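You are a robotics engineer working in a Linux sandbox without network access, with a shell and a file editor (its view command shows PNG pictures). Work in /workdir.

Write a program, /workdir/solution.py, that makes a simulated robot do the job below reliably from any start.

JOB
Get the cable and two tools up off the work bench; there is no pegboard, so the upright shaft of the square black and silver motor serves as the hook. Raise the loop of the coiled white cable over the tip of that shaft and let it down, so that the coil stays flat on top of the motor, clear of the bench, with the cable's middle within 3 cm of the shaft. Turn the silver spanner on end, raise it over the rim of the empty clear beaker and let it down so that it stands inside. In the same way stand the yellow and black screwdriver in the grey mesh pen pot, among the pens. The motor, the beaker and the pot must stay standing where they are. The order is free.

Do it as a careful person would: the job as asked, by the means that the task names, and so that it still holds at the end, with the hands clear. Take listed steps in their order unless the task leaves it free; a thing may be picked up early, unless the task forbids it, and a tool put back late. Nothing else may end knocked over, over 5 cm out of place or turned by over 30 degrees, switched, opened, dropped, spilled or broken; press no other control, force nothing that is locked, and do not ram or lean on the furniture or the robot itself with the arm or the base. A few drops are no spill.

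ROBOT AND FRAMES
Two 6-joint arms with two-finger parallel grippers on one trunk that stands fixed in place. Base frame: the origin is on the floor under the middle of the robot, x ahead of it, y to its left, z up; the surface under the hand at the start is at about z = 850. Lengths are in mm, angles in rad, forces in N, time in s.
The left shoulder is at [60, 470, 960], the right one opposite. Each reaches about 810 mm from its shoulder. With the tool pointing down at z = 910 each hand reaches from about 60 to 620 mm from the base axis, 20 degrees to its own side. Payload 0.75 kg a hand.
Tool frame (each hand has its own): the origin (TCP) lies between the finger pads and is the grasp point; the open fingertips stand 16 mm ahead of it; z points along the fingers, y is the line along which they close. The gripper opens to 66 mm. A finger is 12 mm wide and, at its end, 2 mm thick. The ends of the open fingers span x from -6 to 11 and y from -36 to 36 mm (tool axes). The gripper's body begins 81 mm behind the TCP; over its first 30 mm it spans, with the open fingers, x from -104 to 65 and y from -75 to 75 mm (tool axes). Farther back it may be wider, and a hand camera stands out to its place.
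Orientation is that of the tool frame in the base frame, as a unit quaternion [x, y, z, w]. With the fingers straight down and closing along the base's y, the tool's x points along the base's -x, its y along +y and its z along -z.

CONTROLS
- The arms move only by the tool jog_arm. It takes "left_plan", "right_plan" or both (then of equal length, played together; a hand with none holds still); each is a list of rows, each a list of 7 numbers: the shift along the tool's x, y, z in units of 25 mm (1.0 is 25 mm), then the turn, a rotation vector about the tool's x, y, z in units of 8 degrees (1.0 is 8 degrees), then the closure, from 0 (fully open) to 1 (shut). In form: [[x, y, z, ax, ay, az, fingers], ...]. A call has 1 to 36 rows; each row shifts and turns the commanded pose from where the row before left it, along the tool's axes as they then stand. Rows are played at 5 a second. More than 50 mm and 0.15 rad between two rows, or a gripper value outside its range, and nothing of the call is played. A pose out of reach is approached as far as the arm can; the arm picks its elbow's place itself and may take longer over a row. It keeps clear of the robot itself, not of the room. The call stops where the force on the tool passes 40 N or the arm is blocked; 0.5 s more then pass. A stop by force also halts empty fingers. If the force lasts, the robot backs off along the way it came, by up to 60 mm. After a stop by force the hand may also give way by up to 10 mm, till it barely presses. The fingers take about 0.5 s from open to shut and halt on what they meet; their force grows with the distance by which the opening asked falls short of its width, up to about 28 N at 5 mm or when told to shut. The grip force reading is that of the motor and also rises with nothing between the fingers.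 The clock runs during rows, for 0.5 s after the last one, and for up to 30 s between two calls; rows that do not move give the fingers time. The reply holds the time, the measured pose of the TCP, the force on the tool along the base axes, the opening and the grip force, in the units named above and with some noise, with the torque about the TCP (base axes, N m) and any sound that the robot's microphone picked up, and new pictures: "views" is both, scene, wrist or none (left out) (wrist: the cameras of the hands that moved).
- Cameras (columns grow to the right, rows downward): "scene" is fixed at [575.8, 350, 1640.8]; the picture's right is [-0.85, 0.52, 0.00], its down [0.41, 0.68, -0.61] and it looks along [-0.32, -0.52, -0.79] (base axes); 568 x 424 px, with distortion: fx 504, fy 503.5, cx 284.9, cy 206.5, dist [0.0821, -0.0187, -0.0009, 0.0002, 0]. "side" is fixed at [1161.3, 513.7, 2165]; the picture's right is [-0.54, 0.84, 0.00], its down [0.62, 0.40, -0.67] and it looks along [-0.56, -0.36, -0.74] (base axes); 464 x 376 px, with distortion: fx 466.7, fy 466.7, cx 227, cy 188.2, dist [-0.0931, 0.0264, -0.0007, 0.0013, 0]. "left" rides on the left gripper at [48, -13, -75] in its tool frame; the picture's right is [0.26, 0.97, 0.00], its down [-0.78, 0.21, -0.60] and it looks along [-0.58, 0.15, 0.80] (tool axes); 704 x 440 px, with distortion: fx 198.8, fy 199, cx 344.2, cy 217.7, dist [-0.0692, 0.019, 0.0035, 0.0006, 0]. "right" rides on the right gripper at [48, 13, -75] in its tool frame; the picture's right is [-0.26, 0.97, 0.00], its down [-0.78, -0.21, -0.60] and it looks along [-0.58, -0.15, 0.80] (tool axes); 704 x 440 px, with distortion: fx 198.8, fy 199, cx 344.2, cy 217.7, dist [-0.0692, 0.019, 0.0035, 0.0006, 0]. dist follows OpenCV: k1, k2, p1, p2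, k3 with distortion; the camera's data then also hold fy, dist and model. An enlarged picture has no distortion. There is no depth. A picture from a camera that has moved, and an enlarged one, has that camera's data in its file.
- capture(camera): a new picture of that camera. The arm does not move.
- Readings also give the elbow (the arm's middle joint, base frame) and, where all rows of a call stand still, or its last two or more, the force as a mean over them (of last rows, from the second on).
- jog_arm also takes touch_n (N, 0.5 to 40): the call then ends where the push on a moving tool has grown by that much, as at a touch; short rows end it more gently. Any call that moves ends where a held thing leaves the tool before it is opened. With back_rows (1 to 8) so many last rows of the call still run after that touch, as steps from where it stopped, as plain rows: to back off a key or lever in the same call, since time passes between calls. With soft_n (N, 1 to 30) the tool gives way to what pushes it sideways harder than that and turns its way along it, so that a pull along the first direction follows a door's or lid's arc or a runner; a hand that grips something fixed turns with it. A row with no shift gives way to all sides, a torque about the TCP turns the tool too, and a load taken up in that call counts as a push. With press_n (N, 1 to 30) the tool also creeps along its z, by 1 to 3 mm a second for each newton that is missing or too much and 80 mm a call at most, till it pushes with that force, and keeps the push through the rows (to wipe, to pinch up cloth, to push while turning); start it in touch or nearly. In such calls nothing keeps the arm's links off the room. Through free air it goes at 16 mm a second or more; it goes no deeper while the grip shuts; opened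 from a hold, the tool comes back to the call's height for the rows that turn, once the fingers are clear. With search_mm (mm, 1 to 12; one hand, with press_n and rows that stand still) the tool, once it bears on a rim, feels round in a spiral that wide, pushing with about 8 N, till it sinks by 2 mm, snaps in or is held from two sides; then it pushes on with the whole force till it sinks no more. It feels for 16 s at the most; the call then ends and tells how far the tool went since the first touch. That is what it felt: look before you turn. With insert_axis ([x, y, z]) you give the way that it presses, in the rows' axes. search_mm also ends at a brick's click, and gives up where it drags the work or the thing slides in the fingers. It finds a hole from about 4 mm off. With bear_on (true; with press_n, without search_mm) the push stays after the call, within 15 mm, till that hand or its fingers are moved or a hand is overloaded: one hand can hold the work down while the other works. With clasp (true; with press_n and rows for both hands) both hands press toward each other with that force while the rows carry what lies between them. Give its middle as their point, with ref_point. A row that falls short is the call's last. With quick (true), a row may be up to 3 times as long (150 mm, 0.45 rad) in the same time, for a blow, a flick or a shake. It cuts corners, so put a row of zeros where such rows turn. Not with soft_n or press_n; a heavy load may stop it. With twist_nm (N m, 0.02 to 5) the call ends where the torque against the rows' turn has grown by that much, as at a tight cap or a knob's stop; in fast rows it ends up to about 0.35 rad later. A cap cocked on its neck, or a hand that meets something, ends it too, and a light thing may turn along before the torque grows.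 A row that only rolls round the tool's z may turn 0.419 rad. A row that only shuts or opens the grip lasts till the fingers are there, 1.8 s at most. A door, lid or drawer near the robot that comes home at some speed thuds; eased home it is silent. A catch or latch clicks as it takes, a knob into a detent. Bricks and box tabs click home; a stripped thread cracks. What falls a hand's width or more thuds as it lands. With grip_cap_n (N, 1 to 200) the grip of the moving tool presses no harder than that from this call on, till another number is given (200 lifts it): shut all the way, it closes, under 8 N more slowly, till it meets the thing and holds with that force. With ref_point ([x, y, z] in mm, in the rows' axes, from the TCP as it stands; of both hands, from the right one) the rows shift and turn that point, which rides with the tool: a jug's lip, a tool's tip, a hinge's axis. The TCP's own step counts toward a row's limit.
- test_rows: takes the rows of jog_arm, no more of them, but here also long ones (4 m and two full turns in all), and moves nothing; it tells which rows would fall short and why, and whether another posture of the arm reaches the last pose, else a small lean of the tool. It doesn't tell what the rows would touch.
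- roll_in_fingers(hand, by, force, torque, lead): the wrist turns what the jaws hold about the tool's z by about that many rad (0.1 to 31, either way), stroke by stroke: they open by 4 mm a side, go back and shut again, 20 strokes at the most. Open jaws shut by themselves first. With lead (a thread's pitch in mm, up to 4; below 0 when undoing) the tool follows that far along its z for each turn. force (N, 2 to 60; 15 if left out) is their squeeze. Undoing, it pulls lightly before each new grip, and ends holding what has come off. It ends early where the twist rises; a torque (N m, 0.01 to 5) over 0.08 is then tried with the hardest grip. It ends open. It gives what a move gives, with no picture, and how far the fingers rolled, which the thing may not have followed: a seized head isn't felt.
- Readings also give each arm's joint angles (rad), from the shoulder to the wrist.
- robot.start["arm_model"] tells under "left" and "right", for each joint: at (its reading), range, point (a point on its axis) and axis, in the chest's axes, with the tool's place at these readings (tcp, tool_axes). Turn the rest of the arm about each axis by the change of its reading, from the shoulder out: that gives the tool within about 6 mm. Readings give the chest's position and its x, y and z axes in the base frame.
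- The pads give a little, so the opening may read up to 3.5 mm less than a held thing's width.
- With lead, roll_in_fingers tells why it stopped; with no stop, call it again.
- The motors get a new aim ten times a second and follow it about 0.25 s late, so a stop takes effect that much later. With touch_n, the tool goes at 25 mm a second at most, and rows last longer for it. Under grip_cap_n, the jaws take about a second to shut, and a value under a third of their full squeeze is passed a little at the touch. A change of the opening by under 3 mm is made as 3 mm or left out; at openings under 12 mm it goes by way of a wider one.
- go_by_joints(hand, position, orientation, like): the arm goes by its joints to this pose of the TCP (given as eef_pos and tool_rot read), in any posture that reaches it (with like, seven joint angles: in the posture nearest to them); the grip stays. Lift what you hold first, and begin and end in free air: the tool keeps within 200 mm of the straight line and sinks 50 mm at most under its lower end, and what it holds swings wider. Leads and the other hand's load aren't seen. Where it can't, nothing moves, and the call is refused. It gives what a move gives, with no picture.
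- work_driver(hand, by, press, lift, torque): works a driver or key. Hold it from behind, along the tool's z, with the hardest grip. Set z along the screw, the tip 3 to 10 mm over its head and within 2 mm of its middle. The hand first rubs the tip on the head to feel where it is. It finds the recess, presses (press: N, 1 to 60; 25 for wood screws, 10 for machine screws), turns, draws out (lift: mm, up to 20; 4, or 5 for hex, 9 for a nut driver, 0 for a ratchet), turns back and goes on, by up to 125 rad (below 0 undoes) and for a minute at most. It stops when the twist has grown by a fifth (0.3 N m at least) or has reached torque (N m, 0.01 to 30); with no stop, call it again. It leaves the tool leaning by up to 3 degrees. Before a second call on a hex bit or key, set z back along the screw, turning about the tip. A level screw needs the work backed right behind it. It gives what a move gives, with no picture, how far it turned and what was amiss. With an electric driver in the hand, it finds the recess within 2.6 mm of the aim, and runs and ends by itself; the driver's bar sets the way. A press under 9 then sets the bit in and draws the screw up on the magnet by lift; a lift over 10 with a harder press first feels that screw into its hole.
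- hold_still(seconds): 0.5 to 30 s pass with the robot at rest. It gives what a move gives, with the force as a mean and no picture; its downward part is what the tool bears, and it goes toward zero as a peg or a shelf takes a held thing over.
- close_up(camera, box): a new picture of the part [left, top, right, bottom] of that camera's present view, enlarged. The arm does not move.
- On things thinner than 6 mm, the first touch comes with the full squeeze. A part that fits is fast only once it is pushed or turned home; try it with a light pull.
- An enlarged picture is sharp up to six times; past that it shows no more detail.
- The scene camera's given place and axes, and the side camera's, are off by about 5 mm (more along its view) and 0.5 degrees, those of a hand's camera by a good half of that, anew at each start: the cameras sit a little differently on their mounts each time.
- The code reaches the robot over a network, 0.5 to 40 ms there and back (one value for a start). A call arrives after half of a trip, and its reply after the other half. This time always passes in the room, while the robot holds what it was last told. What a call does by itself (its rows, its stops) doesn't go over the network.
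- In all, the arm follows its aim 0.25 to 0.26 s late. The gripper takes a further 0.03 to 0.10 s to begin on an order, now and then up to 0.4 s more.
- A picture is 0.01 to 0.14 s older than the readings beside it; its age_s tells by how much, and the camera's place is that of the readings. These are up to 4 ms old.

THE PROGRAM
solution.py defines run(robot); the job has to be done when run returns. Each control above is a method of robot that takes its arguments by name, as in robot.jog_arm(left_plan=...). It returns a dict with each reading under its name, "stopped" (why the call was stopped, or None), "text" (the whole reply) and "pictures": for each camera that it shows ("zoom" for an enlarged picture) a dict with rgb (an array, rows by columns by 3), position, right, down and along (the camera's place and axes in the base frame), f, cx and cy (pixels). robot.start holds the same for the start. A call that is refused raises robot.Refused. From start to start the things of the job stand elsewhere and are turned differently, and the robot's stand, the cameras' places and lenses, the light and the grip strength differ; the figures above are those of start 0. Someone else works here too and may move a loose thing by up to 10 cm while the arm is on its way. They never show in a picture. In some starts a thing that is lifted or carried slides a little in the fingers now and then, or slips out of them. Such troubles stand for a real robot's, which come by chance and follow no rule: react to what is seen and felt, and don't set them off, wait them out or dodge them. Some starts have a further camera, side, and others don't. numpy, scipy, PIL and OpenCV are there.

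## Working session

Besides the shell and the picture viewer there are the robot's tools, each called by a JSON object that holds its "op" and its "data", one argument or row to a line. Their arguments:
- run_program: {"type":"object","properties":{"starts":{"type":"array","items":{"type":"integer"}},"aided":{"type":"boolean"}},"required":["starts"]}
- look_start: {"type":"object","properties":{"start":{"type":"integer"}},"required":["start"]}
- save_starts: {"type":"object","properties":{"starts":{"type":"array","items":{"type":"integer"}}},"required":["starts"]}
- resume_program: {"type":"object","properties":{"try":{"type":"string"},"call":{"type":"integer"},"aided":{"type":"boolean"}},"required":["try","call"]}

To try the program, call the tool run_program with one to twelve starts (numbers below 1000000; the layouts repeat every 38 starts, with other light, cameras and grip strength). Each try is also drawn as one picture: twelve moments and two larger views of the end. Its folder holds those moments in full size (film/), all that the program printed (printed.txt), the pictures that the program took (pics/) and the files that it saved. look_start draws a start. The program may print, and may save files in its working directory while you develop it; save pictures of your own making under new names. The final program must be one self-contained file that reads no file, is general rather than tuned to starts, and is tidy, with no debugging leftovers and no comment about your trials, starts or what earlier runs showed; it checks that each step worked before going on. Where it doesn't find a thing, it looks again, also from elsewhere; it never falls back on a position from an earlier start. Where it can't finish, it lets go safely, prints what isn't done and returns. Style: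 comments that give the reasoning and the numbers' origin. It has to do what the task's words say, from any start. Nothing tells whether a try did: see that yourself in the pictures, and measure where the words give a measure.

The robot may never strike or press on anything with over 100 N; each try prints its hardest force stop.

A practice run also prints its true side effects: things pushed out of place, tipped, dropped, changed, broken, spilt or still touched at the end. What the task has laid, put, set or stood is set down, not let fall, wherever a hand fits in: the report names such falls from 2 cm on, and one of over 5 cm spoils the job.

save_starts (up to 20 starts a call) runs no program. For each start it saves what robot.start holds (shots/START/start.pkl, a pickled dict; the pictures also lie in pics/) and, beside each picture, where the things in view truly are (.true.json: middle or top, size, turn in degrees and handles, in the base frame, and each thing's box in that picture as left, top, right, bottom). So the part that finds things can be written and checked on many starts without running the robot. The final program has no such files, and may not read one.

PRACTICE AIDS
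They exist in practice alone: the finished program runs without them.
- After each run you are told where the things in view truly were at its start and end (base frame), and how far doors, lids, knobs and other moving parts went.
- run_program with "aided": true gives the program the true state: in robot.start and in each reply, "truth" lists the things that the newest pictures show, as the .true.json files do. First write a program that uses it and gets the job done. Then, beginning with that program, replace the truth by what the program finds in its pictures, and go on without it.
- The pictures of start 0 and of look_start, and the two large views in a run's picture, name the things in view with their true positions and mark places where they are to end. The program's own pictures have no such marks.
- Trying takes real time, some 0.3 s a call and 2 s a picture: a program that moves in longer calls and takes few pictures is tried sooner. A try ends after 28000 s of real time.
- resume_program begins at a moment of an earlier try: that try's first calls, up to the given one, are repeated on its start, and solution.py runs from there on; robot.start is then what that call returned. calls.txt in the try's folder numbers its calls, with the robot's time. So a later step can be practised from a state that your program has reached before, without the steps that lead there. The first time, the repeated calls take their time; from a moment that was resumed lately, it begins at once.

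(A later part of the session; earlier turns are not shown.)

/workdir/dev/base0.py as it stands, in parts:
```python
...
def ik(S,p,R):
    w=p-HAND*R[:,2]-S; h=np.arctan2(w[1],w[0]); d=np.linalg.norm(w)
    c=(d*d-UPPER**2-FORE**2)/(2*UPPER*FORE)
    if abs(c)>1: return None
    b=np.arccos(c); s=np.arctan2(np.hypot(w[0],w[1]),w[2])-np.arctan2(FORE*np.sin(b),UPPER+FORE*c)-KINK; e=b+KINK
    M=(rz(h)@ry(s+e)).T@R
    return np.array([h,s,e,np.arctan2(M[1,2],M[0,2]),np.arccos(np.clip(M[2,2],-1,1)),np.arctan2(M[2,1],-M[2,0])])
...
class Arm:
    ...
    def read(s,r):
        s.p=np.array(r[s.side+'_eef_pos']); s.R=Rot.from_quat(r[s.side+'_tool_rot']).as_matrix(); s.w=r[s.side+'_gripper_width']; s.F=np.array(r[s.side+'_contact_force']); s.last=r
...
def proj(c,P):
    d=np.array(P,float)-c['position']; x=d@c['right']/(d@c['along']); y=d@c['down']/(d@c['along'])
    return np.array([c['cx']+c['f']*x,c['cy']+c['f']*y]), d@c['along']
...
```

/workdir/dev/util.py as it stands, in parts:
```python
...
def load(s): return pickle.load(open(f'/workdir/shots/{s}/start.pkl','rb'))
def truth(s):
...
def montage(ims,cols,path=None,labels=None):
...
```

View /workdir/tmp/m.png

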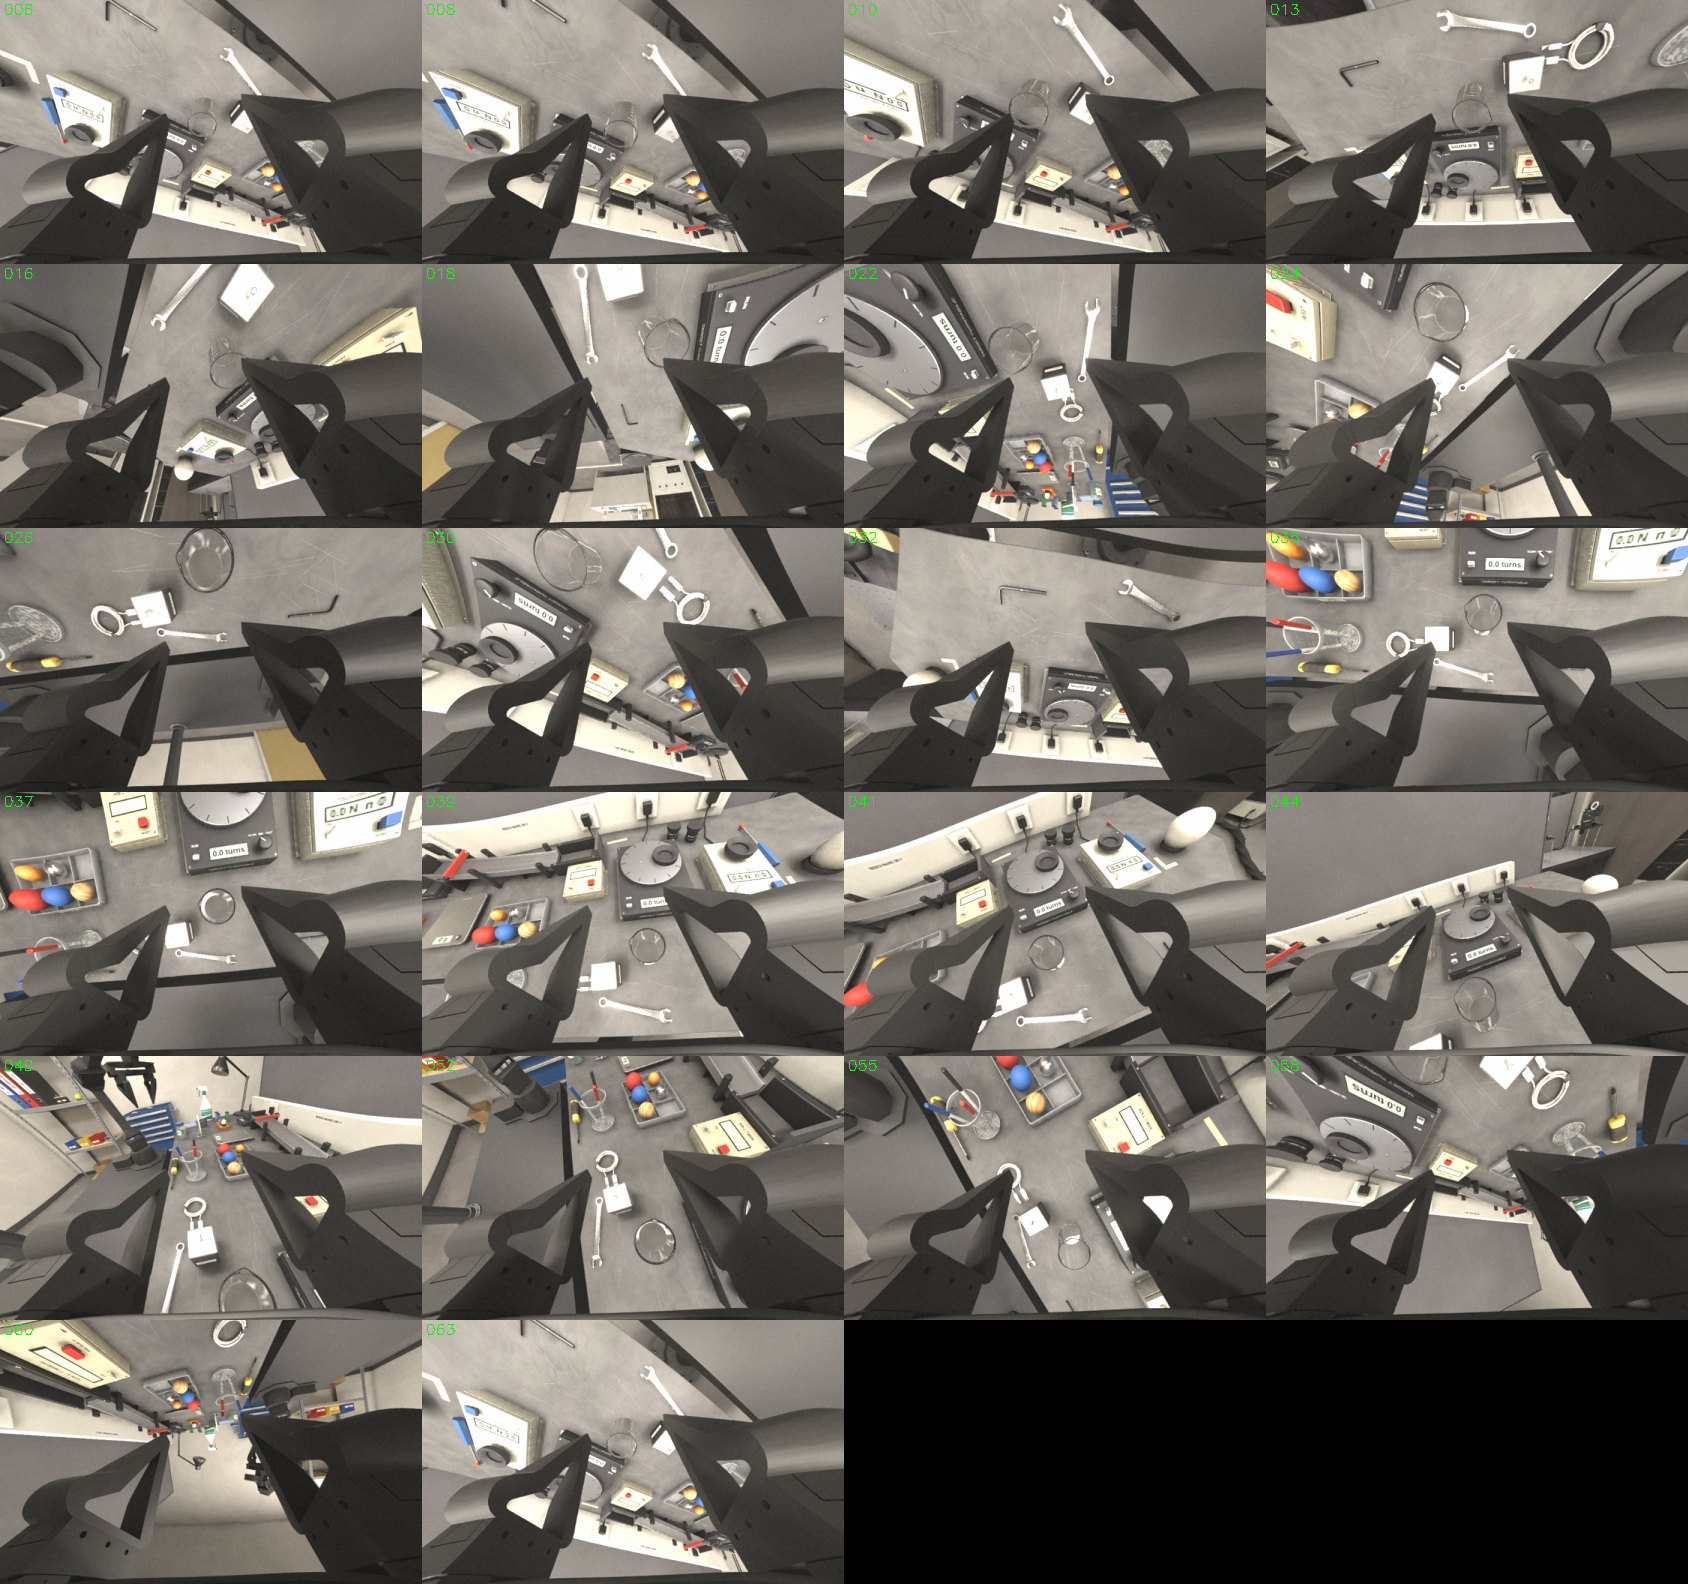

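```bash
cd /workdir/dev; cat > sfm.py <<'E'
import sys
from util import *
from base0 import ik,fk,rz,ry
from scipy.optimize import least_squares
from scipy.sparse import lil_matrix
def undist(c,p):
    K=np.array([[c['f'],0,c['cx']],[0,c.get('fy',c['f']),c['cy']],[0,0,1]])
    return cv2.undistortPointsIter(np.float64(p).reshape(-1,1,2),K,np.array(c.get('dist',np.zeros(5)),float),None,None,(3,30,1e-7))[:,0]
def sfm(V,landmarks,verbose=True):
    sift=cv2.SIFT_create(contrastThreshold=0.015)
    med=np.stack([cv2.cvtColor(c['rgb'],7) for c in V]).astype(float)
    mask=np.uint8(med.std(0)>22); mask=cv2.erode(cv2.morphologyEx(mask,cv2.MORPH_CLOSE,np.ones((5,5))),np.ones((5,5)))
    for c in V:
        c['A']=np.array([c['right'],c['down'],c['along']]).T; u,_,vt=np.linalg.svd(c['A']); c['A']=u@vt
        g=cv2.resize(cv2.cvtColor(c['rgb'],7),None,fx=2,fy=2,interpolation=cv2.INTER_CUBIC)
        k,d=sift.detectAndCompute(g,cv2.resize(mask,None,fx=2,fy=2)); c['n']=undist(c,(np.array([x.pt for x in k])-.5)/2-.125); c['d']=np.sqrt(d/d.sum(1,keepdims=True))
    par={}
    def find(a):
        while par.setdefault(a,a)!=a: a=par[a]
        return a
    def ray(c,n): r=np.c_[n,np.ones(len(n))]@c['A'].T; return r/np.linalg.norm(r,axis=1,keepdims=True)
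    for i,a in enumerate(V):
        for j,b in enumerate(V[:i]):
            m=[x for x,y in cv2.BFMatcher().knnMatch(a['d'],b['d'],k=2) if x.distance<.75*y.distance]
            if len(m)<15: continue
            ia=np.array([x.queryIdx for x in m]); ib=np.array([x.trainIdx for x in m])
            E,inl=cv2.findEssentialMat(a['n'][ia],b['n'][ib],np.eye(3),cv2.RANSAC,.999,1/200)
            inl=inl[:,0]>0
            if inl.sum()<14: continue
            for x,y in zip(ia[inl],ib[inl]): par[find((i,x))]=find((j,y))
    tr={}
    for k in list(par): tr.setdefault(find(k),[]).append(k)
    X=[];obs=[]
    for t in tr.values():
        if len(t)<3 or len({i for i,_ in t})<len(t): continue
        A=np.zeros((3,3));b=np.zeros(3)
        for i,k in t:
            r=ray(V[i],V[i]['n'][k:k+1])[0]; P=np.eye(3)-np.outer(r,r); A+=P;b+=P@V[i]['position']
        if np.linalg.eigvalsh(A)[0]<0.01: continue
        x=np.linalg.solve(A,b)
        if not all(np.dot(x-V[i]['position'],ray(V[i],V[i]['n'][k:k+1])[0])/np.linalg.norm(x-V[i]['position'])>.975 for i,k in t): continue
        obs+=[(i,len(X),*V[i]['n'][k]) for i,k in t]; X.append(x)
    X=np.array(X);obs=np.array(obs); n=len(V)
    C=np.array([c['position'] for c in V]);A=np.array([c['A'] for c in V]); e=np.zeros((n,6))
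    def solve(obs,X,e,fixed,its=25):
        ci=obs[:,0].astype(int);pi=obs[:,1].astype(int)
        for it in range(its):
            Rm=Rot.from_rotvec(e[:,:3]).as_matrix()@A; D=X[pi]-C[ci]-e[ci,3:]; L=np.einsum('nji,nj->ni',Rm[ci],D); r=(L[:,:2]/L[:,2:]-obs[:,2:4])*200
            J=np.zeros((len(r),2,3));J[:,0,0]=J[:,1,1]=1/L[:,2];J[:,:,2]=-L[:,:2]/L[:,2:]**2; J=200*J@Rm[ci].transpose(0,2,1)
            Jc=np.concatenate([np.cross(J,D[:,None,:]),-J],2); s=max(10*.75**it,.6); w=1/(1+(r**2).sum(1)/s**2); w[np.isin(pi,fixed)]*=3
            U=np.zeros((n,6,6));np.add.at(U,ci,w[:,None,None]*Jc.transpose(0,2,1)@Jc); gc=np.zeros((n,6));np.add.at(gc,ci,w[:,None]*np.einsum('nij,ni->nj',Jc,r))
            pr=np.r_[[1/.1**2]*3,[1/20**2]*3]*.25; U+=np.diag(pr); gc+=pr*e
            W=np.zeros((len(X),3,3))+1e-5*np.eye(3);W[fixed]+=1e6*np.eye(3);np.add.at(W,pi,w[:,None,None]*J.transpose(0,2,1)@J);gp=np.zeros((len(X),3));np.add.at(gp,pi,w[:,None]*np.einsum('nij,ni->nj',J,r))
            B=np.zeros((len(X),n,6,3));B[pi,ci]=w[:,None,None]*Jc.transpose(0,2,1)@J;B=B.reshape(len(X),n*6,3);Wi=np.linalg.inv(W);BW=B@Wi
            H=-np.einsum('pak,pbk->ab',BW,B,optimize=True)
            for i in range(n):H[6*i:6*i+6,6*i:6*i+6]+=U[i]
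            dc=-np.linalg.solve(H,gc.ravel()-np.einsum('pak,pk->a',BW,gp)); X=X-np.einsum('pij,pj->pi',Wi,gp+np.einsum('pak,a->pk',B,dc)); dc=dc.reshape(n,6)
            e=np.c_[(Rot.from_rotvec(dc[:,:3])*Rot.from_rotvec(e[:,:3])).as_rotvec(),e[:,3:]+dc[:,3:]]
        return X,e,np.linalg.norm(r,axis=1)
    X,e,r=solve(obs,X,e,[])
    if verbose: print(len(X),len(obs),np.median(r))
    return X,e,obs,r,solve,A
def corrected(c,e):
    R=Rot.from_rotvec(e[:3]).as_matrix(); d=dict(c); d['position']=c['position']+e[3:]
    for k in('right','down','along'): d[k]=R@c[k]
    return d
def anchor(V,T,X,e,obs,solve):
    # cable ring, motor shaft etc. by local template search
    marks=[]
    def cen(n,off): t=T[n]; return Rot.from_euler('z',t['yaw'],degrees=True).apply(off)+t['centre']
    for n in ('blue ball','red ball'):
        if n in T: marks.append((n,np.array(T[n]['centre'],float),T[n]['size'][0]/2))
    marks.append(('ring',cen('coiled cable',[-21.5,0,-1]),28)); marks.append(('sq',cen('servo motor',[0,0,23]),28))
    O=[];P=[]
    for k,(n,p,rad) in enumerate(marks):
        P.append(p)
        for i,c in enumerate(V):
            d=corrected(c,e[i]); u=proj(d,p)
            if (p-d['position'])@d['along']<80 or not(40<u[0]<660 and 30<u[1]<410): continue
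            v=d['position']-p; dist=np.linalg.norm(v); v/=dist
            ax=np.eye(3)[:2] if n in('ring','sq') else np.linalg.svd(v[None])[2][1:]
            g=np.arange(-60,60.1,.5); G=p+g[None,:,None]*ax[0]+g[:,None,None]*ax[1]; m=np.float32(proj(d,G)); im=cv2.remap(c['rgb'],m[...,0],m[...,1],1).astype(np.float32)
            h=np.arange(-40,40.1,.5); rr=np.hypot(h[None],h[:,None])
            if n=='ring':
                if v[2]<.75: continue
                f=im.min(2); t=np.float32(abs(rr-28)<5.5)
            elif n=='sq':
                if v[2]<.6: continue
                y=np.radians(T['servo motor']['yaw']); f=im.min(2); t=np.float32(np.maximum(abs(h[None]*np.cos(y)+h[:,None]*np.sin(y)),abs(-h[None]*np.sin(y)+h[:,None]*np.cos(y)))<27)
            else: continue
            s=cv2.matchTemplate(f,t,cv2.TM_CCOEFF_NORMED); _,mx,_,loc=cv2.minMaxLoc(s)
            if mx<.78: continue
            q=p+(loc[0]*.5-20)*ax[0]+(loc[1]*.5-20)*ax[1]; L=(q-d['position'])@np.array([d['right'],d['down'],d['along']]).T
            O.append((i,len(X)+k,L[0]/L[2],L[1]/L[2]))
    return np.array(O),np.array(P)
if __name__=='__main__':
  for s in (5,3):
    V=[]
    for f in sorted(glob.glob(f'../runs/004_start{s}/pics/*right.json')):
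        c={k:(np.array(v) if isinstance(v,list) else v) for k,v in json.load(open(f)).items()}; c['rgb']=cv2.imread(f[:-4]+'png')[:,:,::-1].copy(); V.append(c)
    X,e,obs,r,solve,A=sfm(V,None); T=truth(s)
    O,P=anchor(V,T,X,e,obs,solve); print(len(O),np.bincount(O[:,1].astype(int)-len(X)))
    X2,e,r=solve(np.r_[obs,O],np.r_[X,P],e,list(range(len(X),len(X)+len(P))),40); print('anchor res',np.median(r[len(obs):]), 'table z hist',np.histogram(X2[:,2],np.arange(840,866,2))[0])
    TA=np.array([[-0.26,0.97,0],[-0.78,-0.21,-0.6],[-0.58,-0.15,0.8]]).T;u,_,vt=np.linalg.svd(TA);TA=u@vt
    out=[]
    for i,c in enumerate(V):
        R=A[i]@TA.T; p=c['position']-R@[48,13,-75]; Rt=Rot.from_rotvec(e[i,:3]).as_matrix()@R; pt=c['position']+e[i,3:]-Rt@[48,13,-75]
        q=ik(np.array([60,-470,960.]),p,R); qt=ik(np.array([60,-470,960.]),pt,Rt)
        k=((obs[:,0]==i)&(r[:len(obs)]<1)).sum()
        print(i,k,q.round(1),'rotW',np.degrees(e[i,:3]).round(1),'rotT',np.degrees(R.T@e[i,:3]).round(1),'dpW',(pt-p).round(0),'dpT',(R.T@(pt-p)).round(0),'dq',np.degrees(qt-q).round(1) if qt is not None else None)
E
time python3 sfm.py
```

```text
737 3458 0.2790902506752436
12 [ 0  0  0 12]
anchor res 0.28722589788585984 table z hist [ 4  9  5  6 13  7 12 12 18 16 12 20]
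0 126 [0.9 0.1 1.3 0.  1.7 0.9] rotW [ 0.4 -0.2  0.6] rotT [-0.4 -0.2 -0.6] dpW [8. 1. 2.] dpT [-8.  0. -2.] dq [-0.9  0.9 -1.7  0.1  0.4 -1.5]
1 197 [ 0.7 -0.1  1.6 -0.   1.7  0. ] rotW [0.2 0.1 0.6] rotT [-0.2 -0.1 -0.6] dpW [-1. -0.  2.] dpT [ 1.  1. -2.] dq [-0.  -0.2 -0.1  0.2  0.2 -0.6]
2 175 [ 0.7 -0.1  1.7 -0.   1.5  0. ] rotW [0.1 0.  1.1] rotT [-0.1 -0.1 -1.1] dpW [-1.  3.  3.] dpT [-1.  3. -3.] dq [ 0.5  0.2 -0.8  0.1  0.4 -0.6]
3 198 [ 0.8  0.1  1.5 -0.   1.6  0.1] rotW [ 0.2 -0.   1. ] rotT [-0.2 -0.1 -1. ] dpW [-0. -0.  1.] dpT [ 0. -0. -1.] dq [-0.1 -0.2  0.1  0.2 -0.  -1.2]
4 112 [0.8 0.1 1.5 0.  1.6 0.8] rotW [-0.  -0.1  1.2] rotT [ 0.  -0.1 -1.2] dpW [3. 1. 0.] dpT [-3.  1. -0.] dq [-0.2  0.5 -0.7 -0.1  0.1 -1.4]
5 48 [0.8 0.1 1.5 0.  1.6 1.6] rotW [-0.1 -0.   1.2] rotT [ 0.  -0.1 -1.2] dpW [ 5. -2. -0.] dpT [-5.  2.  0.] dq [-0.7  0.5 -0.6 -0.1  0.1 -1.9]
6 41 [0.8 0.1 1.5 0.  1.6 2.4] rotW [-0.6  0.2  1.2] rotT [ 0.2 -0.6 -1.2] dpW [ 5. -3. -2.] dpT [-3.  5.  2.] dq [-0.7  0.8 -0.7 -0.3  0.4 -1.8]
7 182 [ 0.8  0.1  1.5 -0.   1.6 -0.7] rotW [0.4 0.1 0.7] rotT [-0.2 -0.3 -0.7] dpW [-1. -0.  1.] dpT [ 0.  1. -1.] dq [-0.1 -0.2  0.1  0.4 -0.1 -0.9]
8 41 [ 0.8  0.1  1.5 -0.   1.6 -1.6] rotW [0.2 0.4 0.9] rotT [-0.1 -0.4 -0.9] dpW [-1. -2.  1.] dpT [ 1.  2. -1.] dq [-0.4 -0.3  0.2  0.4  0.3 -1.3]
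9 42 [ 0.8  0.1  1.5  0.   1.6 -2.4] rotW [0.  0.7 0.8] rotT [ 0.1 -0.7 -0.8] dpW [ 1. -5.  1.] dpT [ 1.  5. -1.] dq [-0.8 -0.2  0.1  0.5  0.6 -1.7]
10 195 [ 0.8  0.6  0.7 -0.   1.8  0. ] rotW [0.4 0.1 0.4] rotT [-0.4 -0.3 -0.4] dpW [ 6. -4.  1.] dpT [-2. -7. -1.] dq [-0.9  0.3 -0.8  0.4  0.2 -1.2]
11 55 [ 0.4 -0.3  1.9  0.   1.6  0. ] rotW [-0.7  0.8  1.1] rotT [ 0.4  1.  -1.1] dpW [-10.   3.  -3.] dpT [8. 6. 3.] dq [ 1.8 -0.8  1.4 -0.4  0.5  0.7]
12 139 [ 0.9 -0.2  1.8 -0.4  1.2 -2.3] rotW [-1.4 -0.1  0.3] rotT [-1.1 -0.2 -0.9] dpW [ 1. -5.  4.] dpT [ 2.  5. -3.] dq [-0.3 -0.  -0.7 -0.4  1.5 -1.3]
13 122 [ 0.8  0.   1.6 -0.4  1.2 -2.2] rotW [-1.7  0.3  0.7] rotT [-1.2 -0.4 -1.4] dpW [-1. -7.  1.] dpT [-1.  7. -2.] dq [-0.3 -0.5  0.2 -0.4  1.3 -1.7]
14 185 [ 1.  -0.1  1.9 -1.   1.  -1.7] rotW [-2.6  0.5 -0.6] rotT [-2.  -0.5 -1.9] dpW [-1. -4.  3.] dpT [ 1.  4. -3.] dq [ 0.3  0.3 -1.1  0.6  2.7 -2.6]
15 175 [ 1.  -0.1  1.9 -1.   1.2 -1.6] rotW [-2.6  1.1 -0.3] rotT [-1.7 -0.3 -2.2] dpW [-5. -1.  2.] dpT [-1.  2. -5.] dq [ 0.8  0.3 -0.9  0.5  2.7 -2.4]
16 145 [ 1.1 -0.   2.1 -1.6  1.4 -1.1] rotW [-2.6  1.7 -1.7] rotT [-1.9 -0.9 -2.9] dpW [-6.  3.  2.] dpT [ 1. -1. -7.] dq [ 1.4  0.6 -1.8  2.5  2.5 -4.4]
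17 126 [0.4 0.  2.1 1.8 1.1 1. ] rotW [-1.2 -3.3 -1.1] rotT [-1.3 -0.6 -3.4] dpW [ -5.  -1. -12.] dpT [-12.  -4.  -1.] dq [ 0.6 -0.6  2.8  1.8 -1.4 -6.1]
18 111 [ 0.5 -0.   1.8  1.   1.   1.8] rotW [-0.6 -2.3 -0. ] rotT [-1.3 -0.2 -2. ] dpW [ 0. -7. -9.] dpT [-11.   2.  -1.] dq [-0.6 -0.8  2.5  0.6 -1.7 -3.8]
19 28 [0.7 0.4 1.  0.3 1.2 2.6] rotW [-0.9 -1.9  0. ] rotT [-1.7 -0.2 -1.2] dpW [ 10. -15.  -4.] dpT [-10.  14.  -3.] dq [-1.5 -1.3  2.7 -0.8 -1.6 -2.5]
20 183 [ 0.7  0.1  1.5  0.   1.1 -0.1] rotW [-1.  -1.2  0.2] rotT [ 1.2 -0.2 -0.9] dpW [ 4. -5.  0.] dpT [ 1. -6. -1.] dq [-0.3 -0.2  0.3 -1.2 -0.3 -0.7]
21 137 [ 0.4  0.   1.7  1.   1.1 -1.4] rotW [-0.6 -2.5 -0.4] rotT [ 1.7  0.4 -1.9] dpW [-2. -8. -7.] dpT [11.  1. -3.] dq [-0.5 -1.6  3.2 -0.  -2.2 -3.3]
22 203 [ 0.7 -0.1  1.6  0.   1.7  0. ] rotW [0.6 0.3 1. ] rotT [-0.6 -0.1 -1. ] dpW [ 1.  2. -0.] dpT [-2.  1.  0.] dq [-0.1  0.3 -0.3  0.6 -0.2 -1.1]
833 3777 0.25011852847680577
10 [ 0  0  0 10]
anchor res 0.20123839598494225 table z hist [ 0  0  0  3  3 20 23 26 22 16 20 20]
0 98 [1.  0.2 1.1 0.  1.8 1. ] rotW [-0.3 -1.3 -0.9] rotT [ 0.3 -1.2  0.9] dpW [-6.  1. -7.] dpT [6. 1. 7.] dq [ 1.3 -1.2  3.  -1.2 -2.2  1.9]
1 232 [ 0.7 -0.1  1.6  0.   1.7  0. ] rotW [ 0.4 -1.3 -1.1] rotT [ 0.6 -1.3  1.1] dpW [2. 0. 2.] dpT [-2. -1. -2.] dq [ 0.2 -0.4  0.1 -0.6 -0.9  1.2]
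2 224 [ 0.7 -0.1  1.7  0.   1.5  0. ] rotW [ 0.4 -1.3 -1.4] rotT [ 0.6 -1.3  1.4] dpW [5. 1. 4.] dpT [-4. -3. -4.] dq [-0.1 -0.  -0.7 -0.6 -0.5  1.3]
3 241 [0.8 0.1 1.5 0.  1.6 0.1] rotW [ 0.3 -1.3 -1.4] rotT [ 0.6 -1.2  1.4] dpW [1. 1. 2.] dpT [-2. -0. -2.] dq [ 0.3 -0.5  0.2 -0.7 -0.9  1.7]
4 127 [0.8 0.1 1.5 0.  1.6 0.8] rotW [ 0.2 -1.5 -1.2] rotT [-0.2 -1.5  1.2] dpW [2. 4. 1.] dpT [-2.  4. -1.] dq [ 0.6 -0.1 -0.1 -0.9 -1.   1.8]
5 30 [0.8 0.1 1.5 0.  1.6 1.6] rotW [-0.2 -1.5 -1.4] rotT [-1.  -1.2  1.4] dpW [4. 7. 2.] dpT [ 2.  8. -2.] dq [ 0.9  0.8 -1.5 -1.2 -0.3  2.3]
6 33 [0.8 0.1 1.5 0.  1.6 2.4] rotW [ 1.4 -0.7 -0.2] rotT [-0.7  1.4  0.2] dpW [ 8. -2.  6.] dpT [-2.  8. -6.] dq [-1.4 -0.1 -0.9  0.6 -0.4 -1.2]
7 173 [ 0.8  0.1  1.5  0.   1.6 -0.7] rotW [ 0.2 -1.1 -1.6] rotT [ 1.1 -0.2  1.6] dpW [ 3. -1.  2.] dpT [ 0. -3. -2.] dq [-0.  -0.2 -0.1 -0.7 -0.6  1.6]
8 84 [ 0.8  0.1  1.5  0.   1.6 -1.6] rotW [-0.1 -1.1 -1.6] rotT [0.7 0.9 1.6] dpW [ 6. -1.  2.] dpT [ 5. -4. -2.] dq [-0.2  0.3 -0.7 -0.9 -0.3  1.4]
9 76 [ 0.8  0.1  1.5  0.   1.6 -2.4] rotW [-0.1 -1.4 -1.6] rotT [-0.2  1.4  1.6] dpW [7. 0. 2.] dpT [ 7. -0. -2.] dq [-0.1  0.4 -0.9 -1.1 -0.5  1.5]
10 217 [0.8 0.6 0.7 0.  1.8 0. ] rotW [ 0.1 -1.2 -0.4] rotT [ 0.8 -0.9  0.4] dpW [-4.  3.  1.] dpT [ 1.  5. -1.] dq [ 0.9 -1.1  1.6 -0.9 -1.4  1.1]
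11 79 [ 0.4 -0.3  1.9  0.   1.6  0.1] rotW [ 0.6 -2.3 -1.3] rotT [ 0.1 -2.4  1.2] dpW [15.  7.  7.] dpT [-16.   2.  -7.] dq [ 0.4  1.5 -2.6 -0.3 -1.3  1.7]
12 158 [ 0.9 -0.2  1.8 -0.3  1.2 -2.3] rotW [ 1.5 -0.6 -0.9] rotT [0.7 0.8 1.4] dpW [5. 1. 1.] dpT [5. 0. 2.] dq [-0.7  0.1  0.1  0.1 -1.5  0.8]
13 144 [ 0.8  0.   1.6 -0.4  1.2 -2.2] rotW [ 1.7 -1.1 -0.3] rotT [1.3 1.1 1.1] dpW [4. 3. 3.] dpT [ 5. -3. -1.] dq [-0.2 -0.1 -0.   0.1 -1.7  0.9]
14 263 [ 1.  -0.1  1.9 -1.   1.  -1.7] rotW [ 2.6 -0.4  0.6] rotT [1.9 0.4 1.8] dpW [ 4.  1. -0.] dpT [ 2. -1.  3.] dq [-1.1 -0.5  0.9 -0.1 -3.   1.6]
15 275 [ 1.  -0.1  1.9 -1.   1.2 -1.6] rotW [ 2.6 -1.4  1. ] rotT [2.4 0.6 1.9] dpW [6. 3. 0.] dpT [ 3. -4.  4.] dq [-0.9 -0.5  0.8 -0.8 -3.4  2. ]
16 162 [ 1.1 -0.   2.1 -1.6  1.4 -1.1] rotW [ 2.8 -1.   1.7] rotT [2.  0.1 2.8] dpW [ 8. -3. -0.] dpT [0. 1. 8.] dq [-1.8 -1.   1.4 -2.1 -3.2  3.5]
17 41 [ 0.8 -0.1  2.1 -0.4  1.3 -0.3] rotW [ 1.2 -2.  -2.3] rotT [ 0.7 -1.   3. ] dpW [10. -5.  3.] dpT [  1. -12.   1.] dq [-1.7 -0.3 -0.4 -0.7 -1.2  1.3]
18 101 [ 0.5 -0.   1.8  1.   1.   1.8] rotW [ 0.1  1.4 -0.9] rotT [ 0.  -0.1  1.6] dpW [6. 2. 9.] dpT [ 9.  6. -2.] dq [-0.1  1.  -2.9 -1.2  1.2  3.5]
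19 62 [0.7 0.4 1.  0.3 1.2 2.6] rotW [ 0.8  0.7 -0.5] rotT [0.5 0.5 1. ] dpW [-4.  7.  5.] dpT [ 7. -7. -1.] dq [ 0.8  0.5 -1.6  0.2  0.6  1.8]
20 183 [ 0.7  0.1  1.5  0.   1.1 -0.1] rotW [ 1.8  0.1 -1. ] rotT [-0.7 -1.2  1.5] dpW [-2.  4.  3.] dpT [-2.  4. -2.] dq [ 0.3 -0.5  0.5  0.7 -1.2  1.4]
21 114 [ 0.4  0.1  1.7  1.   1.1 -1.4] rotW [-0.   2.  -0.5] rotT [-0.7  0.1  1.9] dpW [3. 1. 5.] dpT [-5. -3. -2.] dq [-0.2  1.  -2.3 -0.4  1.6  2.9]
22 263 [ 0.7 -0.1  1.6 -0.   1.7  0. ] rotW [ 0.5 -1.3 -1. ] rotT [ 0.5 -1.3  1. ] dpW [4. 3. 1.] dpT [-4. -0. -1.] dq [ 0.2 -0.  -0.2 -0.5 -1.1  1.2]
real	1m22.798s
user	1m51.885s
sys	0m1.463s
```

```bash
cd /workdir/dev; python3 - <<'E'
s=open('sfm.py').read()
s=s.replace("            else: continue\n","            else:\n                f=np.clip((im[...,2]-im[...,0] if n[0]=='b' else im[...,0]-im[...,1])/(im.max(2)+20),0,.35); t=np.float32(rr<rad)\n")
s=s.replace("if mx<.78: continue","if mx<{'ring':.6,'sq':.78}.get(n,.86): continue")
s=s.replace("    marks.append(('ring'","    marks.append(('eye',cen('spanner',[-77,0,3]),7.5))\n    marks.append(('ring'")
s=s.replace("if n in('ring','sq')","if n in('ring','sq','eye')")
s=s.replace("            elif n=='sq':","            elif n=='eye':\n                if v[2]<.7: continue\n                y=np.radians(T['spanner']['yaw']); a=h[None]*np.cos(y)+h[:,None]*np.sin(y); b=-h[None]*np.sin(y)+h[:,None]*np.cos(y); f=im.min(2); t=np.float32((abs(rr-8)<2)|((a>8)&(abs(b)<5)))\n            elif n=='sq':")
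s=s.replace("{'ring':.6,","{'ring':.6,'eye':.72,")
s=s.replace("O.append((i,len(X)+k","print(n,i,round(mx,2),(q-p).round(0),end='; ') if 0 else None; O.append((i,len(X)+k")
s=s.replace("    X,e,obs,r,solve,A=sfm(V,None); T=truth(s)","    X,e,obs,r,solve,A=sfm(V,None); T=truth(s)")
s=s.replace("print(i,k,q.round(1),'rotW'","out.append((q,p,R,pt,Rt,k)); pickle.dump(out,open(f'../tmp/poses{s}.pkl','wb'))\n        print(i,k,q.round(1),'rotW'")
s=s.replace(",'dpT',(R.T@(pt-p)).round(0)","")
s=s.replace("    X2,e,r=solve(np.r_[obs,O]","""    ci=O[:,0].astype(int); Q=[]
    for k in range(len(P)):
        M=np.zeros((3,3));b=np.zeros(3)
        for o in O[O[:,1]==len(X)+k]:
            d=corrected(V[int(o[0])],e[int(o[0])]); r_=d['right']*o[2]+d['down']*o[3]+d['along']; r_/=np.linalg.norm(r_); Pm=np.eye(3)-np.outer(r_,r_); M+=Pm;b+=Pm@d['position']
        if np.linalg.eigvalsh(M)[0]>.05: Q.append((np.linalg.solve(M,b),P[k]))
    Q=np.array(Q); m=Q.mean(0); Z=Q-m; Rg=Rot.align_vectors(Z[:,1],Z[:,0])[0]; sc=np.linalg.norm(Z[:,1])/np.linalg.norm(Z[:,0]); print('sim',sc,Rg.as_rotvec(degrees=True),(sc*Rg.apply(Z[:,0])-Z[:,1]).round(1))
    C=np.array([c['position'] for c in V]); X=sc*Rg.apply(X-m[0])+m[1]; e=np.c_[(Rg*Rot.from_rotvec(e[:,:3])).as_rotvec(),sc*Rg.apply(C+e[:,3:]-m[0])+m[1]-C]
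    X2,e,r=solve(np.r_[obs,O]""")
open('sfm.py','w').write(s)
E
time python3 sfm.py
```

```text
737 3458 0.2790902506752436
19 [ 7  0  0  0 12]
sim 1.0268841264502762 [ -9.9175699  -16.06405196   5.4481389 ] [[-0.  0. -0.]
 [ 0.  0. -0.]]
anchor res 0.2698439364922213 table z hist [ 5  6  4  9 15  8 14 16 18 28 15 22]
0 126 [0.9 0.1 1.3 0.  1.7 0.9] rotW [-1.2 -0.2  4.6] rotT [ 1.3 -0.2 -4.6] dpW [11.  3.  4.] dq [-0.4  2.8 -4.5 -1.   2.5 -5.3]
1 197 [ 0.7 -0.1  1.6 -0.   1.7  0. ] rotW [-1.4  0.1  4.7] rotT [ 1.   0.9 -4.7] dpW [8. 1. 5.] dq [-0.2  2.1 -3.3 -1.   2.2 -5. ]
2 176 [ 0.7 -0.1  1.7 -0.   1.5  0. ] rotW [-1.4 -0.   5.1] rotT [ 1.1  0.9 -5.1] dpW [8. 4. 6.] dq [ 0.1  2.2 -3.6 -1.1  2.3 -5. ]
3 199 [ 0.8  0.1  1.5 -0.   1.6  0.1] rotW [-1.4 -0.   5. ] rotT [ 1.   0.9 -5. ] dpW [6. 2. 3.] dq [ 0.2  1.8 -2.9 -1.   2.  -4.9]
4 112 [0.8 0.1 1.5 0.  1.6 0.8] rotW [-1.6 -0.1  5.2] rotT [ 1.6 -0.1 -5.2] dpW [9. 4. 2.] dq [ 0.1  2.5 -3.8 -1.2  2.2 -5.2]
5 48 [0.8 0.1 1.5 0.  1.6 1.6] rotW [-1.6 -0.1  5.2] rotT [ 1.1 -1.2 -5.2] dpW [11.  1.  2.] dq [-0.3  2.5 -3.7 -1.3  2.2 -5.6]
6 41 [0.8 0.1 1.5 0.  1.6 2.4] rotW [-2.2  0.1  5.2] rotT [ 0.1 -2.2 -5.2] dpW [11.  0.  1.] dq [-0.3  2.8 -3.7 -1.5  2.5 -5.5]
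7 181 [ 0.8  0.1  1.5 -0.   1.6 -0.7] rotW [-1.2  0.1  4.8] rotT [-0.1  1.2 -4.8] dpW [5. 3. 3.] dq [ 0.1  1.8 -2.9 -0.8  2.  -4.6]
8 41 [ 0.8  0.1  1.5 -0.   1.6 -1.6] rotW [-1.4  0.4  4.9] rotT [-1.3  0.7 -4.9] dpW [5. 0. 3.] dq [-0.1  1.7 -2.8 -0.8  2.4 -5.1]
9 42 [ 0.8  0.1  1.5  0.   1.6 -2.4] rotW [-1.6  0.7  4.8] rotT [-1.5 -0.8 -4.8] dpW [ 7. -2.  3.] dq [-0.5  1.9 -3.  -0.7  2.7 -5.4]
10 196 [ 0.8  0.6  0.7 -0.   1.8  0. ] rotW [-1.2  0.1  4.4] rotT [ 0.8  0.9 -4.4] dpW [5. 4. 1.] dq [ 0.2  3.8 -6.9 -0.8  3.9 -4.5]
11 55 [ 0.4 -0.3  1.9  0.   1.6  0. ] rotW [-2.3  0.7  5.1] rotT [ 2.   1.4 -5.1] dpW [9. 3. 4.] dq [ 1.5  2.7 -3.  -2.   1.8 -3.6]
12 138 [ 0.9 -0.2  1.8 -0.4  1.2 -2.3] rotW [-3.  -0.2  4.3] rotT [-0.5 -0.4 -5.2] dpW [ 8. -1.  6.] dq [-1.1  1.1 -2.5  0.5  1.5 -6.8]
13 124 [ 0.8  0.   1.6 -0.4  1.2 -2.2] rotW [-3.3  0.2  4.7] rotT [-0.6 -0.3 -5.7] dpW [5. 1. 4.] dq [-0.4  1.1 -2.2  0.   1.5 -6.4]
14 186 [ 1.  -0.1  1.9 -1.   1.  -1.7] rotW [-4.2  0.4  3.4] rotT [ 0.5 -0.3 -5.4] dpW [4. 4. 5.] dq [-0.5  0.7 -2.   1.3 -0.1 -7.3]
15 175 [ 1.  -0.1  1.9 -1.   1.2 -1.6] rotW [-4.2  0.9  3.7] rotT [ 0.8  0.3 -5.6] dpW [4. 7. 6.] dq [-0.   0.8 -1.9  0.  -0.3 -6.5]
16 145 [ 1.1 -0.   2.1 -1.6  1.4 -1.1] rotW [-4.3  1.6  2.3] rotT [ 2.  -0.3 -4.7] dpW [ 3. 11.  5.] dq [ 0.2  0.2 -1.6 -0.2 -1.7 -6.1]
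17 126 [0.4 0.  2.1 1.8 1.1 1. ] rotW [-2.7 -3.4  2.9] rotT [ 2.7 -2.1 -4. ] dpW [ -2.   6. -11.] dq [ 0.4  1.7 -1.5 -3.3  0.8 -2.6]
18 111 [ 0.5 -0.   1.8  1.   1.   1.8] rotW [-2.2 -2.3  4. ] rotT [ 1.9 -1.8 -4.4] dpW [ 3.  1. -8.] dq [-0.2  2.1 -2.  -1.8  2.3 -3.5]
19 25 [0.7 0.4 1.  0.3 1.2 2.6] rotW [-2.4 -1.8  4. ] rotT [ 0.2 -1.6 -4.8] dpW [ 7. -3. -5.] dq [-0.6  2.  -2.8 -0.4  2.5 -4.9]
20 183 [ 0.7  0.1  1.5  0.   1.1 -0.1] rotW [-2.5 -1.3  4.3] rotT [ 0.4  0.9 -5. ] dpW [6. 4. 1.] dq [-0.   2.  -3.1 -0.6  1.9 -4.8]
21 136 [ 0.4  0.   1.7  1.   1.1 -1.4] rotW [-2.1 -2.6  3.7] rotT [-1.5  2.  -4.3] dpW [ 1.  1. -6.] dq [ 0.2  1.5 -1.7 -2.   1.8 -3.1]
22 203 [ 0.7 -0.1  1.6  0.   1.7  0. ] rotW [-1.   0.3  5. ] rotT [ 0.7  0.9 -5. ] dpW [10.  4.  3.] dq [-0.2  2.6 -3.5 -0.7  1.8 -5.3]
833 3777 0.25011852847680577
16 [ 3  0  0  3 10]
sim 1.0489405076807894 [-5.98488951  2.05954443 -7.76506616] [[-0.  0.  0.]
 [ 0.  0.  0.]]
anchor res 0.24784126298524836 table z hist [ 1  1  2  4  3  5 12 13 38 34 24 31]
0 99 [1.  0.2 1.1 0.  1.8 1. ] rotW [ 0.2  1.5 -4.2] rotT [-0.3  1.5  4.2] dpW [-6.  9.  5.] dq [ 0.6  2.  -3.8  1.6  2.4  5.2]
1 232 [ 0.7 -0.1  1.6  0.   1.7  0. ] rotW [ 0.9  1.4 -4.4] rotT [-1.6  0.5  4.4] dpW [-6.  4. 11.] dq [ 0.3  0.2 -2.3  1.6  2.4  5. ]
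2 224 [ 0.7 -0.1  1.7  0.   1.5  0. ] rotW [ 0.9  1.4 -4.8] rotT [-1.6  0.5  4.8] dpW [-5.  5. 12.] dq [ 0.2  0.2 -2.4  1.6  2.6  5. ]
3 242 [0.8 0.1 1.5 0.  1.6 0.1] rotW [ 0.8  1.5 -4.8] rotT [-1.5  0.6  4.8] dpW [-5.  3.  8.] dq [ 0.1  0.  -1.6  1.6  2.   4.9]
4 126 [0.8 0.1 1.5 0.  1.6 0.8] rotW [ 0.8  1.2 -4.5] rotT [-0.8  1.2  4.5] dpW [-5.  7.  8.] dq [ 0.5  0.5 -2.1  1.4  1.9  5. ]
5 30 [0.8 0.1 1.5 0.  1.6 1.6] rotW [ 0.3  1.2 -4.7] rotT [0.6 1.1 4.8] dpW [-2. 10.  8.] dq [ 0.7  1.6 -3.7  1.1  2.6  5.6]
6 33 [0.8 0.1 1.5 0.  1.6 2.4] rotW [ 2.   1.9 -3.5] rotT [1.9 1.9 3.5] dpW [ 2.  1. 12.] dq [-1.6  0.4 -2.7  2.7  2.2  2.1]
7 174 [ 0.8  0.1  1.5  0.   1.6 -0.7] rotW [ 0.7  1.6 -5. ] rotT [-1.7 -0.6  5. ] dpW [-3.  2.  8.] dq [-0.4  0.2 -1.9  1.6  2.3  4.6]
8 84 [ 0.8  0.1  1.5  0.   1.6 -1.6] rotW [ 0.4  1.6 -5. ] rotT [-0.8 -1.4  5. ] dpW [0. 1. 8.] dq [-0.6  0.8 -2.6  1.4  2.6  4.4]
9 77 [ 0.8  0.1  1.5  0.   1.6 -2.4] rotW [ 0.4  1.3 -4.9] rotT [ 0.4 -1.2  5. ] dpW [2. 3. 8.] dq [-0.5  1.1 -2.9  1.1  2.5  4.5]
10 217 [0.8 0.6 0.7 0.  1.8 0. ] rotW [ 0.6  1.6 -3.8] rotT [-1.5  0.6  3.8] dpW [-3.  4.  6.] dq [-0.1  1.5 -3.8  1.7  2.8  4.2]
11 79 [ 0.4 -0.3  1.9  0.   1.6  0.1] rotW [ 1.1  0.4 -4.6] rotT [-1.2  0.   4.6] dpW [-2.  8. 13.] dq [ 0.9  0.2 -2.7  1.2  2.3  5.6]
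12 158 [ 0.9 -0.2  1.8 -0.3  1.2 -2.3] rotW [ 2.   2.1 -4.3] rotT [ 0.  -1.7  4.9] dpW [1. 3. 8.] dq [-0.5  1.2 -3.3  1.8  2.9  3.2]
13 144 [ 0.8  0.   1.6 -0.4  1.2 -2.2] rotW [ 2.3  1.6 -3.7] rotT [ 0.2 -1.6  4.4] dpW [0. 2. 7.] dq [-0.5  0.9 -2.9  1.8  2.5  2.7]
14 263 [ 1.  -0.1  1.9 -1.   1.  -1.7] rotW [ 3.2  2.3 -2.8] rotT [-0.6 -2.3  4.2] dpW [ 0. -1.  4.] dq [-0.6  0.3 -2.3  3.8  1.5  0.4]
15 275 [ 1.  -0.1  1.9 -1.   1.2 -1.6] rotW [ 3.2  1.3 -2.4] rotT [-0.5 -2.1  3.6] dpW [-0.  1.  4.] dq [-0.6  0.2 -2.2  2.9  1.1  0.7]
16 163 [ 1.1 -0.   2.1 -1.6  1.4 -1.1] rotW [ 3.3  1.7 -1.7] rotT [-1.5 -2.5  2.8] dpW [ 1. -6.  3.] dq [-0.6 -1.  -1.3  3.3 -0.4 -0.2]
17 41 [ 0.8 -0.1  2.1 -0.4  1.3 -0.3] rotW [ 1.7  0.8 -5.6] rotT [-2.7  0.5  5.3] dpW [-8. -2.  8.] dq [-0.6 -1.1 -0.9  2.7  2.7  3.3]
18 101 [ 0.5 -0.   1.8  1.   1.   1.8] rotW [ 0.7  4.1 -4.2] rotT [-1.2  0.1  5.8] dpW [ 7.  1. 13.] dq [ 0.1  0.2 -2.8 -1.7  0.2  8.5]
19 62 [0.7 0.4 1.  0.3 1.2 2.6] rotW [ 1.5  3.3 -3.9] rotT [0.9 0.2 5.3] dpW [3. 6. 9.] dq [-0.1  2.1 -5.   0.7  3.   5.8]
20 182 [ 0.7  0.1  1.5  0.   1.1 -0.1] rotW [ 2.3  2.8 -4.4] rotT [-1.3  0.2  5.5] dpW [-3.  3.  7.] dq [ 0.   0.2 -1.5  1.4  1.6  5.1]
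21 114 [ 0.4  0.1  1.7  1.   1.1 -1.4] rotW [ 0.6  4.7 -3.8] rotT [ 0.5 -0.5  6. ] dpW [ 4. -1.  9.] dq [-0.3  0.1 -1.5 -0.2  0.6  7. ]
22 263 [ 0.7 -0.1  1.6 -0.   1.7  0. ] rotW [ 1.   1.4 -4.4] rotT [-1.9  0.4  4.3] dpW [-5.  6.  9.] dq [ 0.2  0.5 -2.4  1.9  2.1  4.8]/workdir/dev/sfm.py:114: UserWarning: Optimal rotation is not uniquely or poorly defined for the given sets of vectors.
  Q=np.array(Q); m=Q.mean(0); Z=Q-m; Rg=Rot.align_vectors(Z[:,1],Z[:,0])[0]; sc=np.linalg.norm(Z[:,1])/np.linalg.norm(Z[:,0]); print('sim',sc,Rg.as_rotvec(degrees=True),(sc*Rg.apply(Z[:,0])-Z[:,1]).round(1))

real	1m18.526s
user	1m46.396s
sys	0m1.905s
```

```bash
cd /workdir/dev; cat > hand.py <<'E'
from util import *
def frustum(near,far):
    return np.array([[x,y,s[4]] for s in (near,far) for x in s[:2] for y in s[2:4]],float)
def parts(w,side):
    P=[]
    for g in (1,-1):
        h=w/2
        P+=[frustum((-5,7,g*h,g*(h+2),16),(-27,29,g*h,g*(h+20),-48)),frustum((-27,29,g*h,g*(h+20),-48),(-22,24,g*h,g*(h+22),-81))]
    c=13 if side=='right' else -13
    P+=[frustum((-32,32,-75,75,-81),(-32,32,-75,75,-108)),frustum((45,65,c-10,c+10,-72),(30,65,c-10,c+10,-95)),frustum((-104,-60,-22,22,-85),(-104,-25,-22,22,-135)),frustum((-25,25,-30,30,-108),(-25,25,-30,30,-220))]
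    return P
if __name__=='__main__':
    def rd(f):
        c={k:(np.array(v) if isinstance(v,list) else v) for k,v in json.load(open(f+'.json')).items()}; c['rgb']=cv2.imread(f+'.png')[:,:,::-1].copy(); return c
    TA=np.array([[-0.26,0.97,0],[-0.78,-0.21,-0.6],[-0.58,-0.15,0.8]]).T;u,_,vt=np.linalg.svd(TA);TA=u@vt
    D='../runs/004_start5/pics/'; ims=[]
    out=pickle.load(open('../tmp/poses5.pkl','rb'))
    for z,i in (('019',6),('027',9),('045',16),('050',17)):
        c=rd(D+z+'_zoom'); q,p,R,pt,Rt,k=out[i]; im=np.uint8(255*(c['rgb']/255.)**.6)
        im=cv2.resize(im,None,fx=1.25,fy=1.25)
        for P in parts(66,'right'):
            u=proj(c,pt+P@Rt.T)*1.25; cv2.polylines(im,[cv2.convexHull(np.int32(u))],True,(255,0,0))
        ims.append(im)
    for f,w in (('034',66),('037',0)):
        c=rd(f'../runs/003_start0/pics/{f}_right'); A=np.array([c['right'],c['down'],c['along']]).T; R=A@TA.T; p=c['position']-R@[48,13,-75]; im=np.uint8(255*(c['rgb']/255.)**.5)
        for P in parts(w,'right')[0:4:2]:
            for a,b in ((0,4),(1,5),(2,6),(3,7),(0,2),(4,6),(5,7),(6,7),(4,5)):
                u=proj(c,p+(P[a]+np.linspace(0,1,10)[:,None]*(P[b]-P[a]))@R.T); cv2.polylines(im,[np.int32(u)],False,(255,0,0))
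        ims.append(im)
    montage(ims,2,'../tmp/m.png')
E
python3 hand.py
```

```text
(no output)
```

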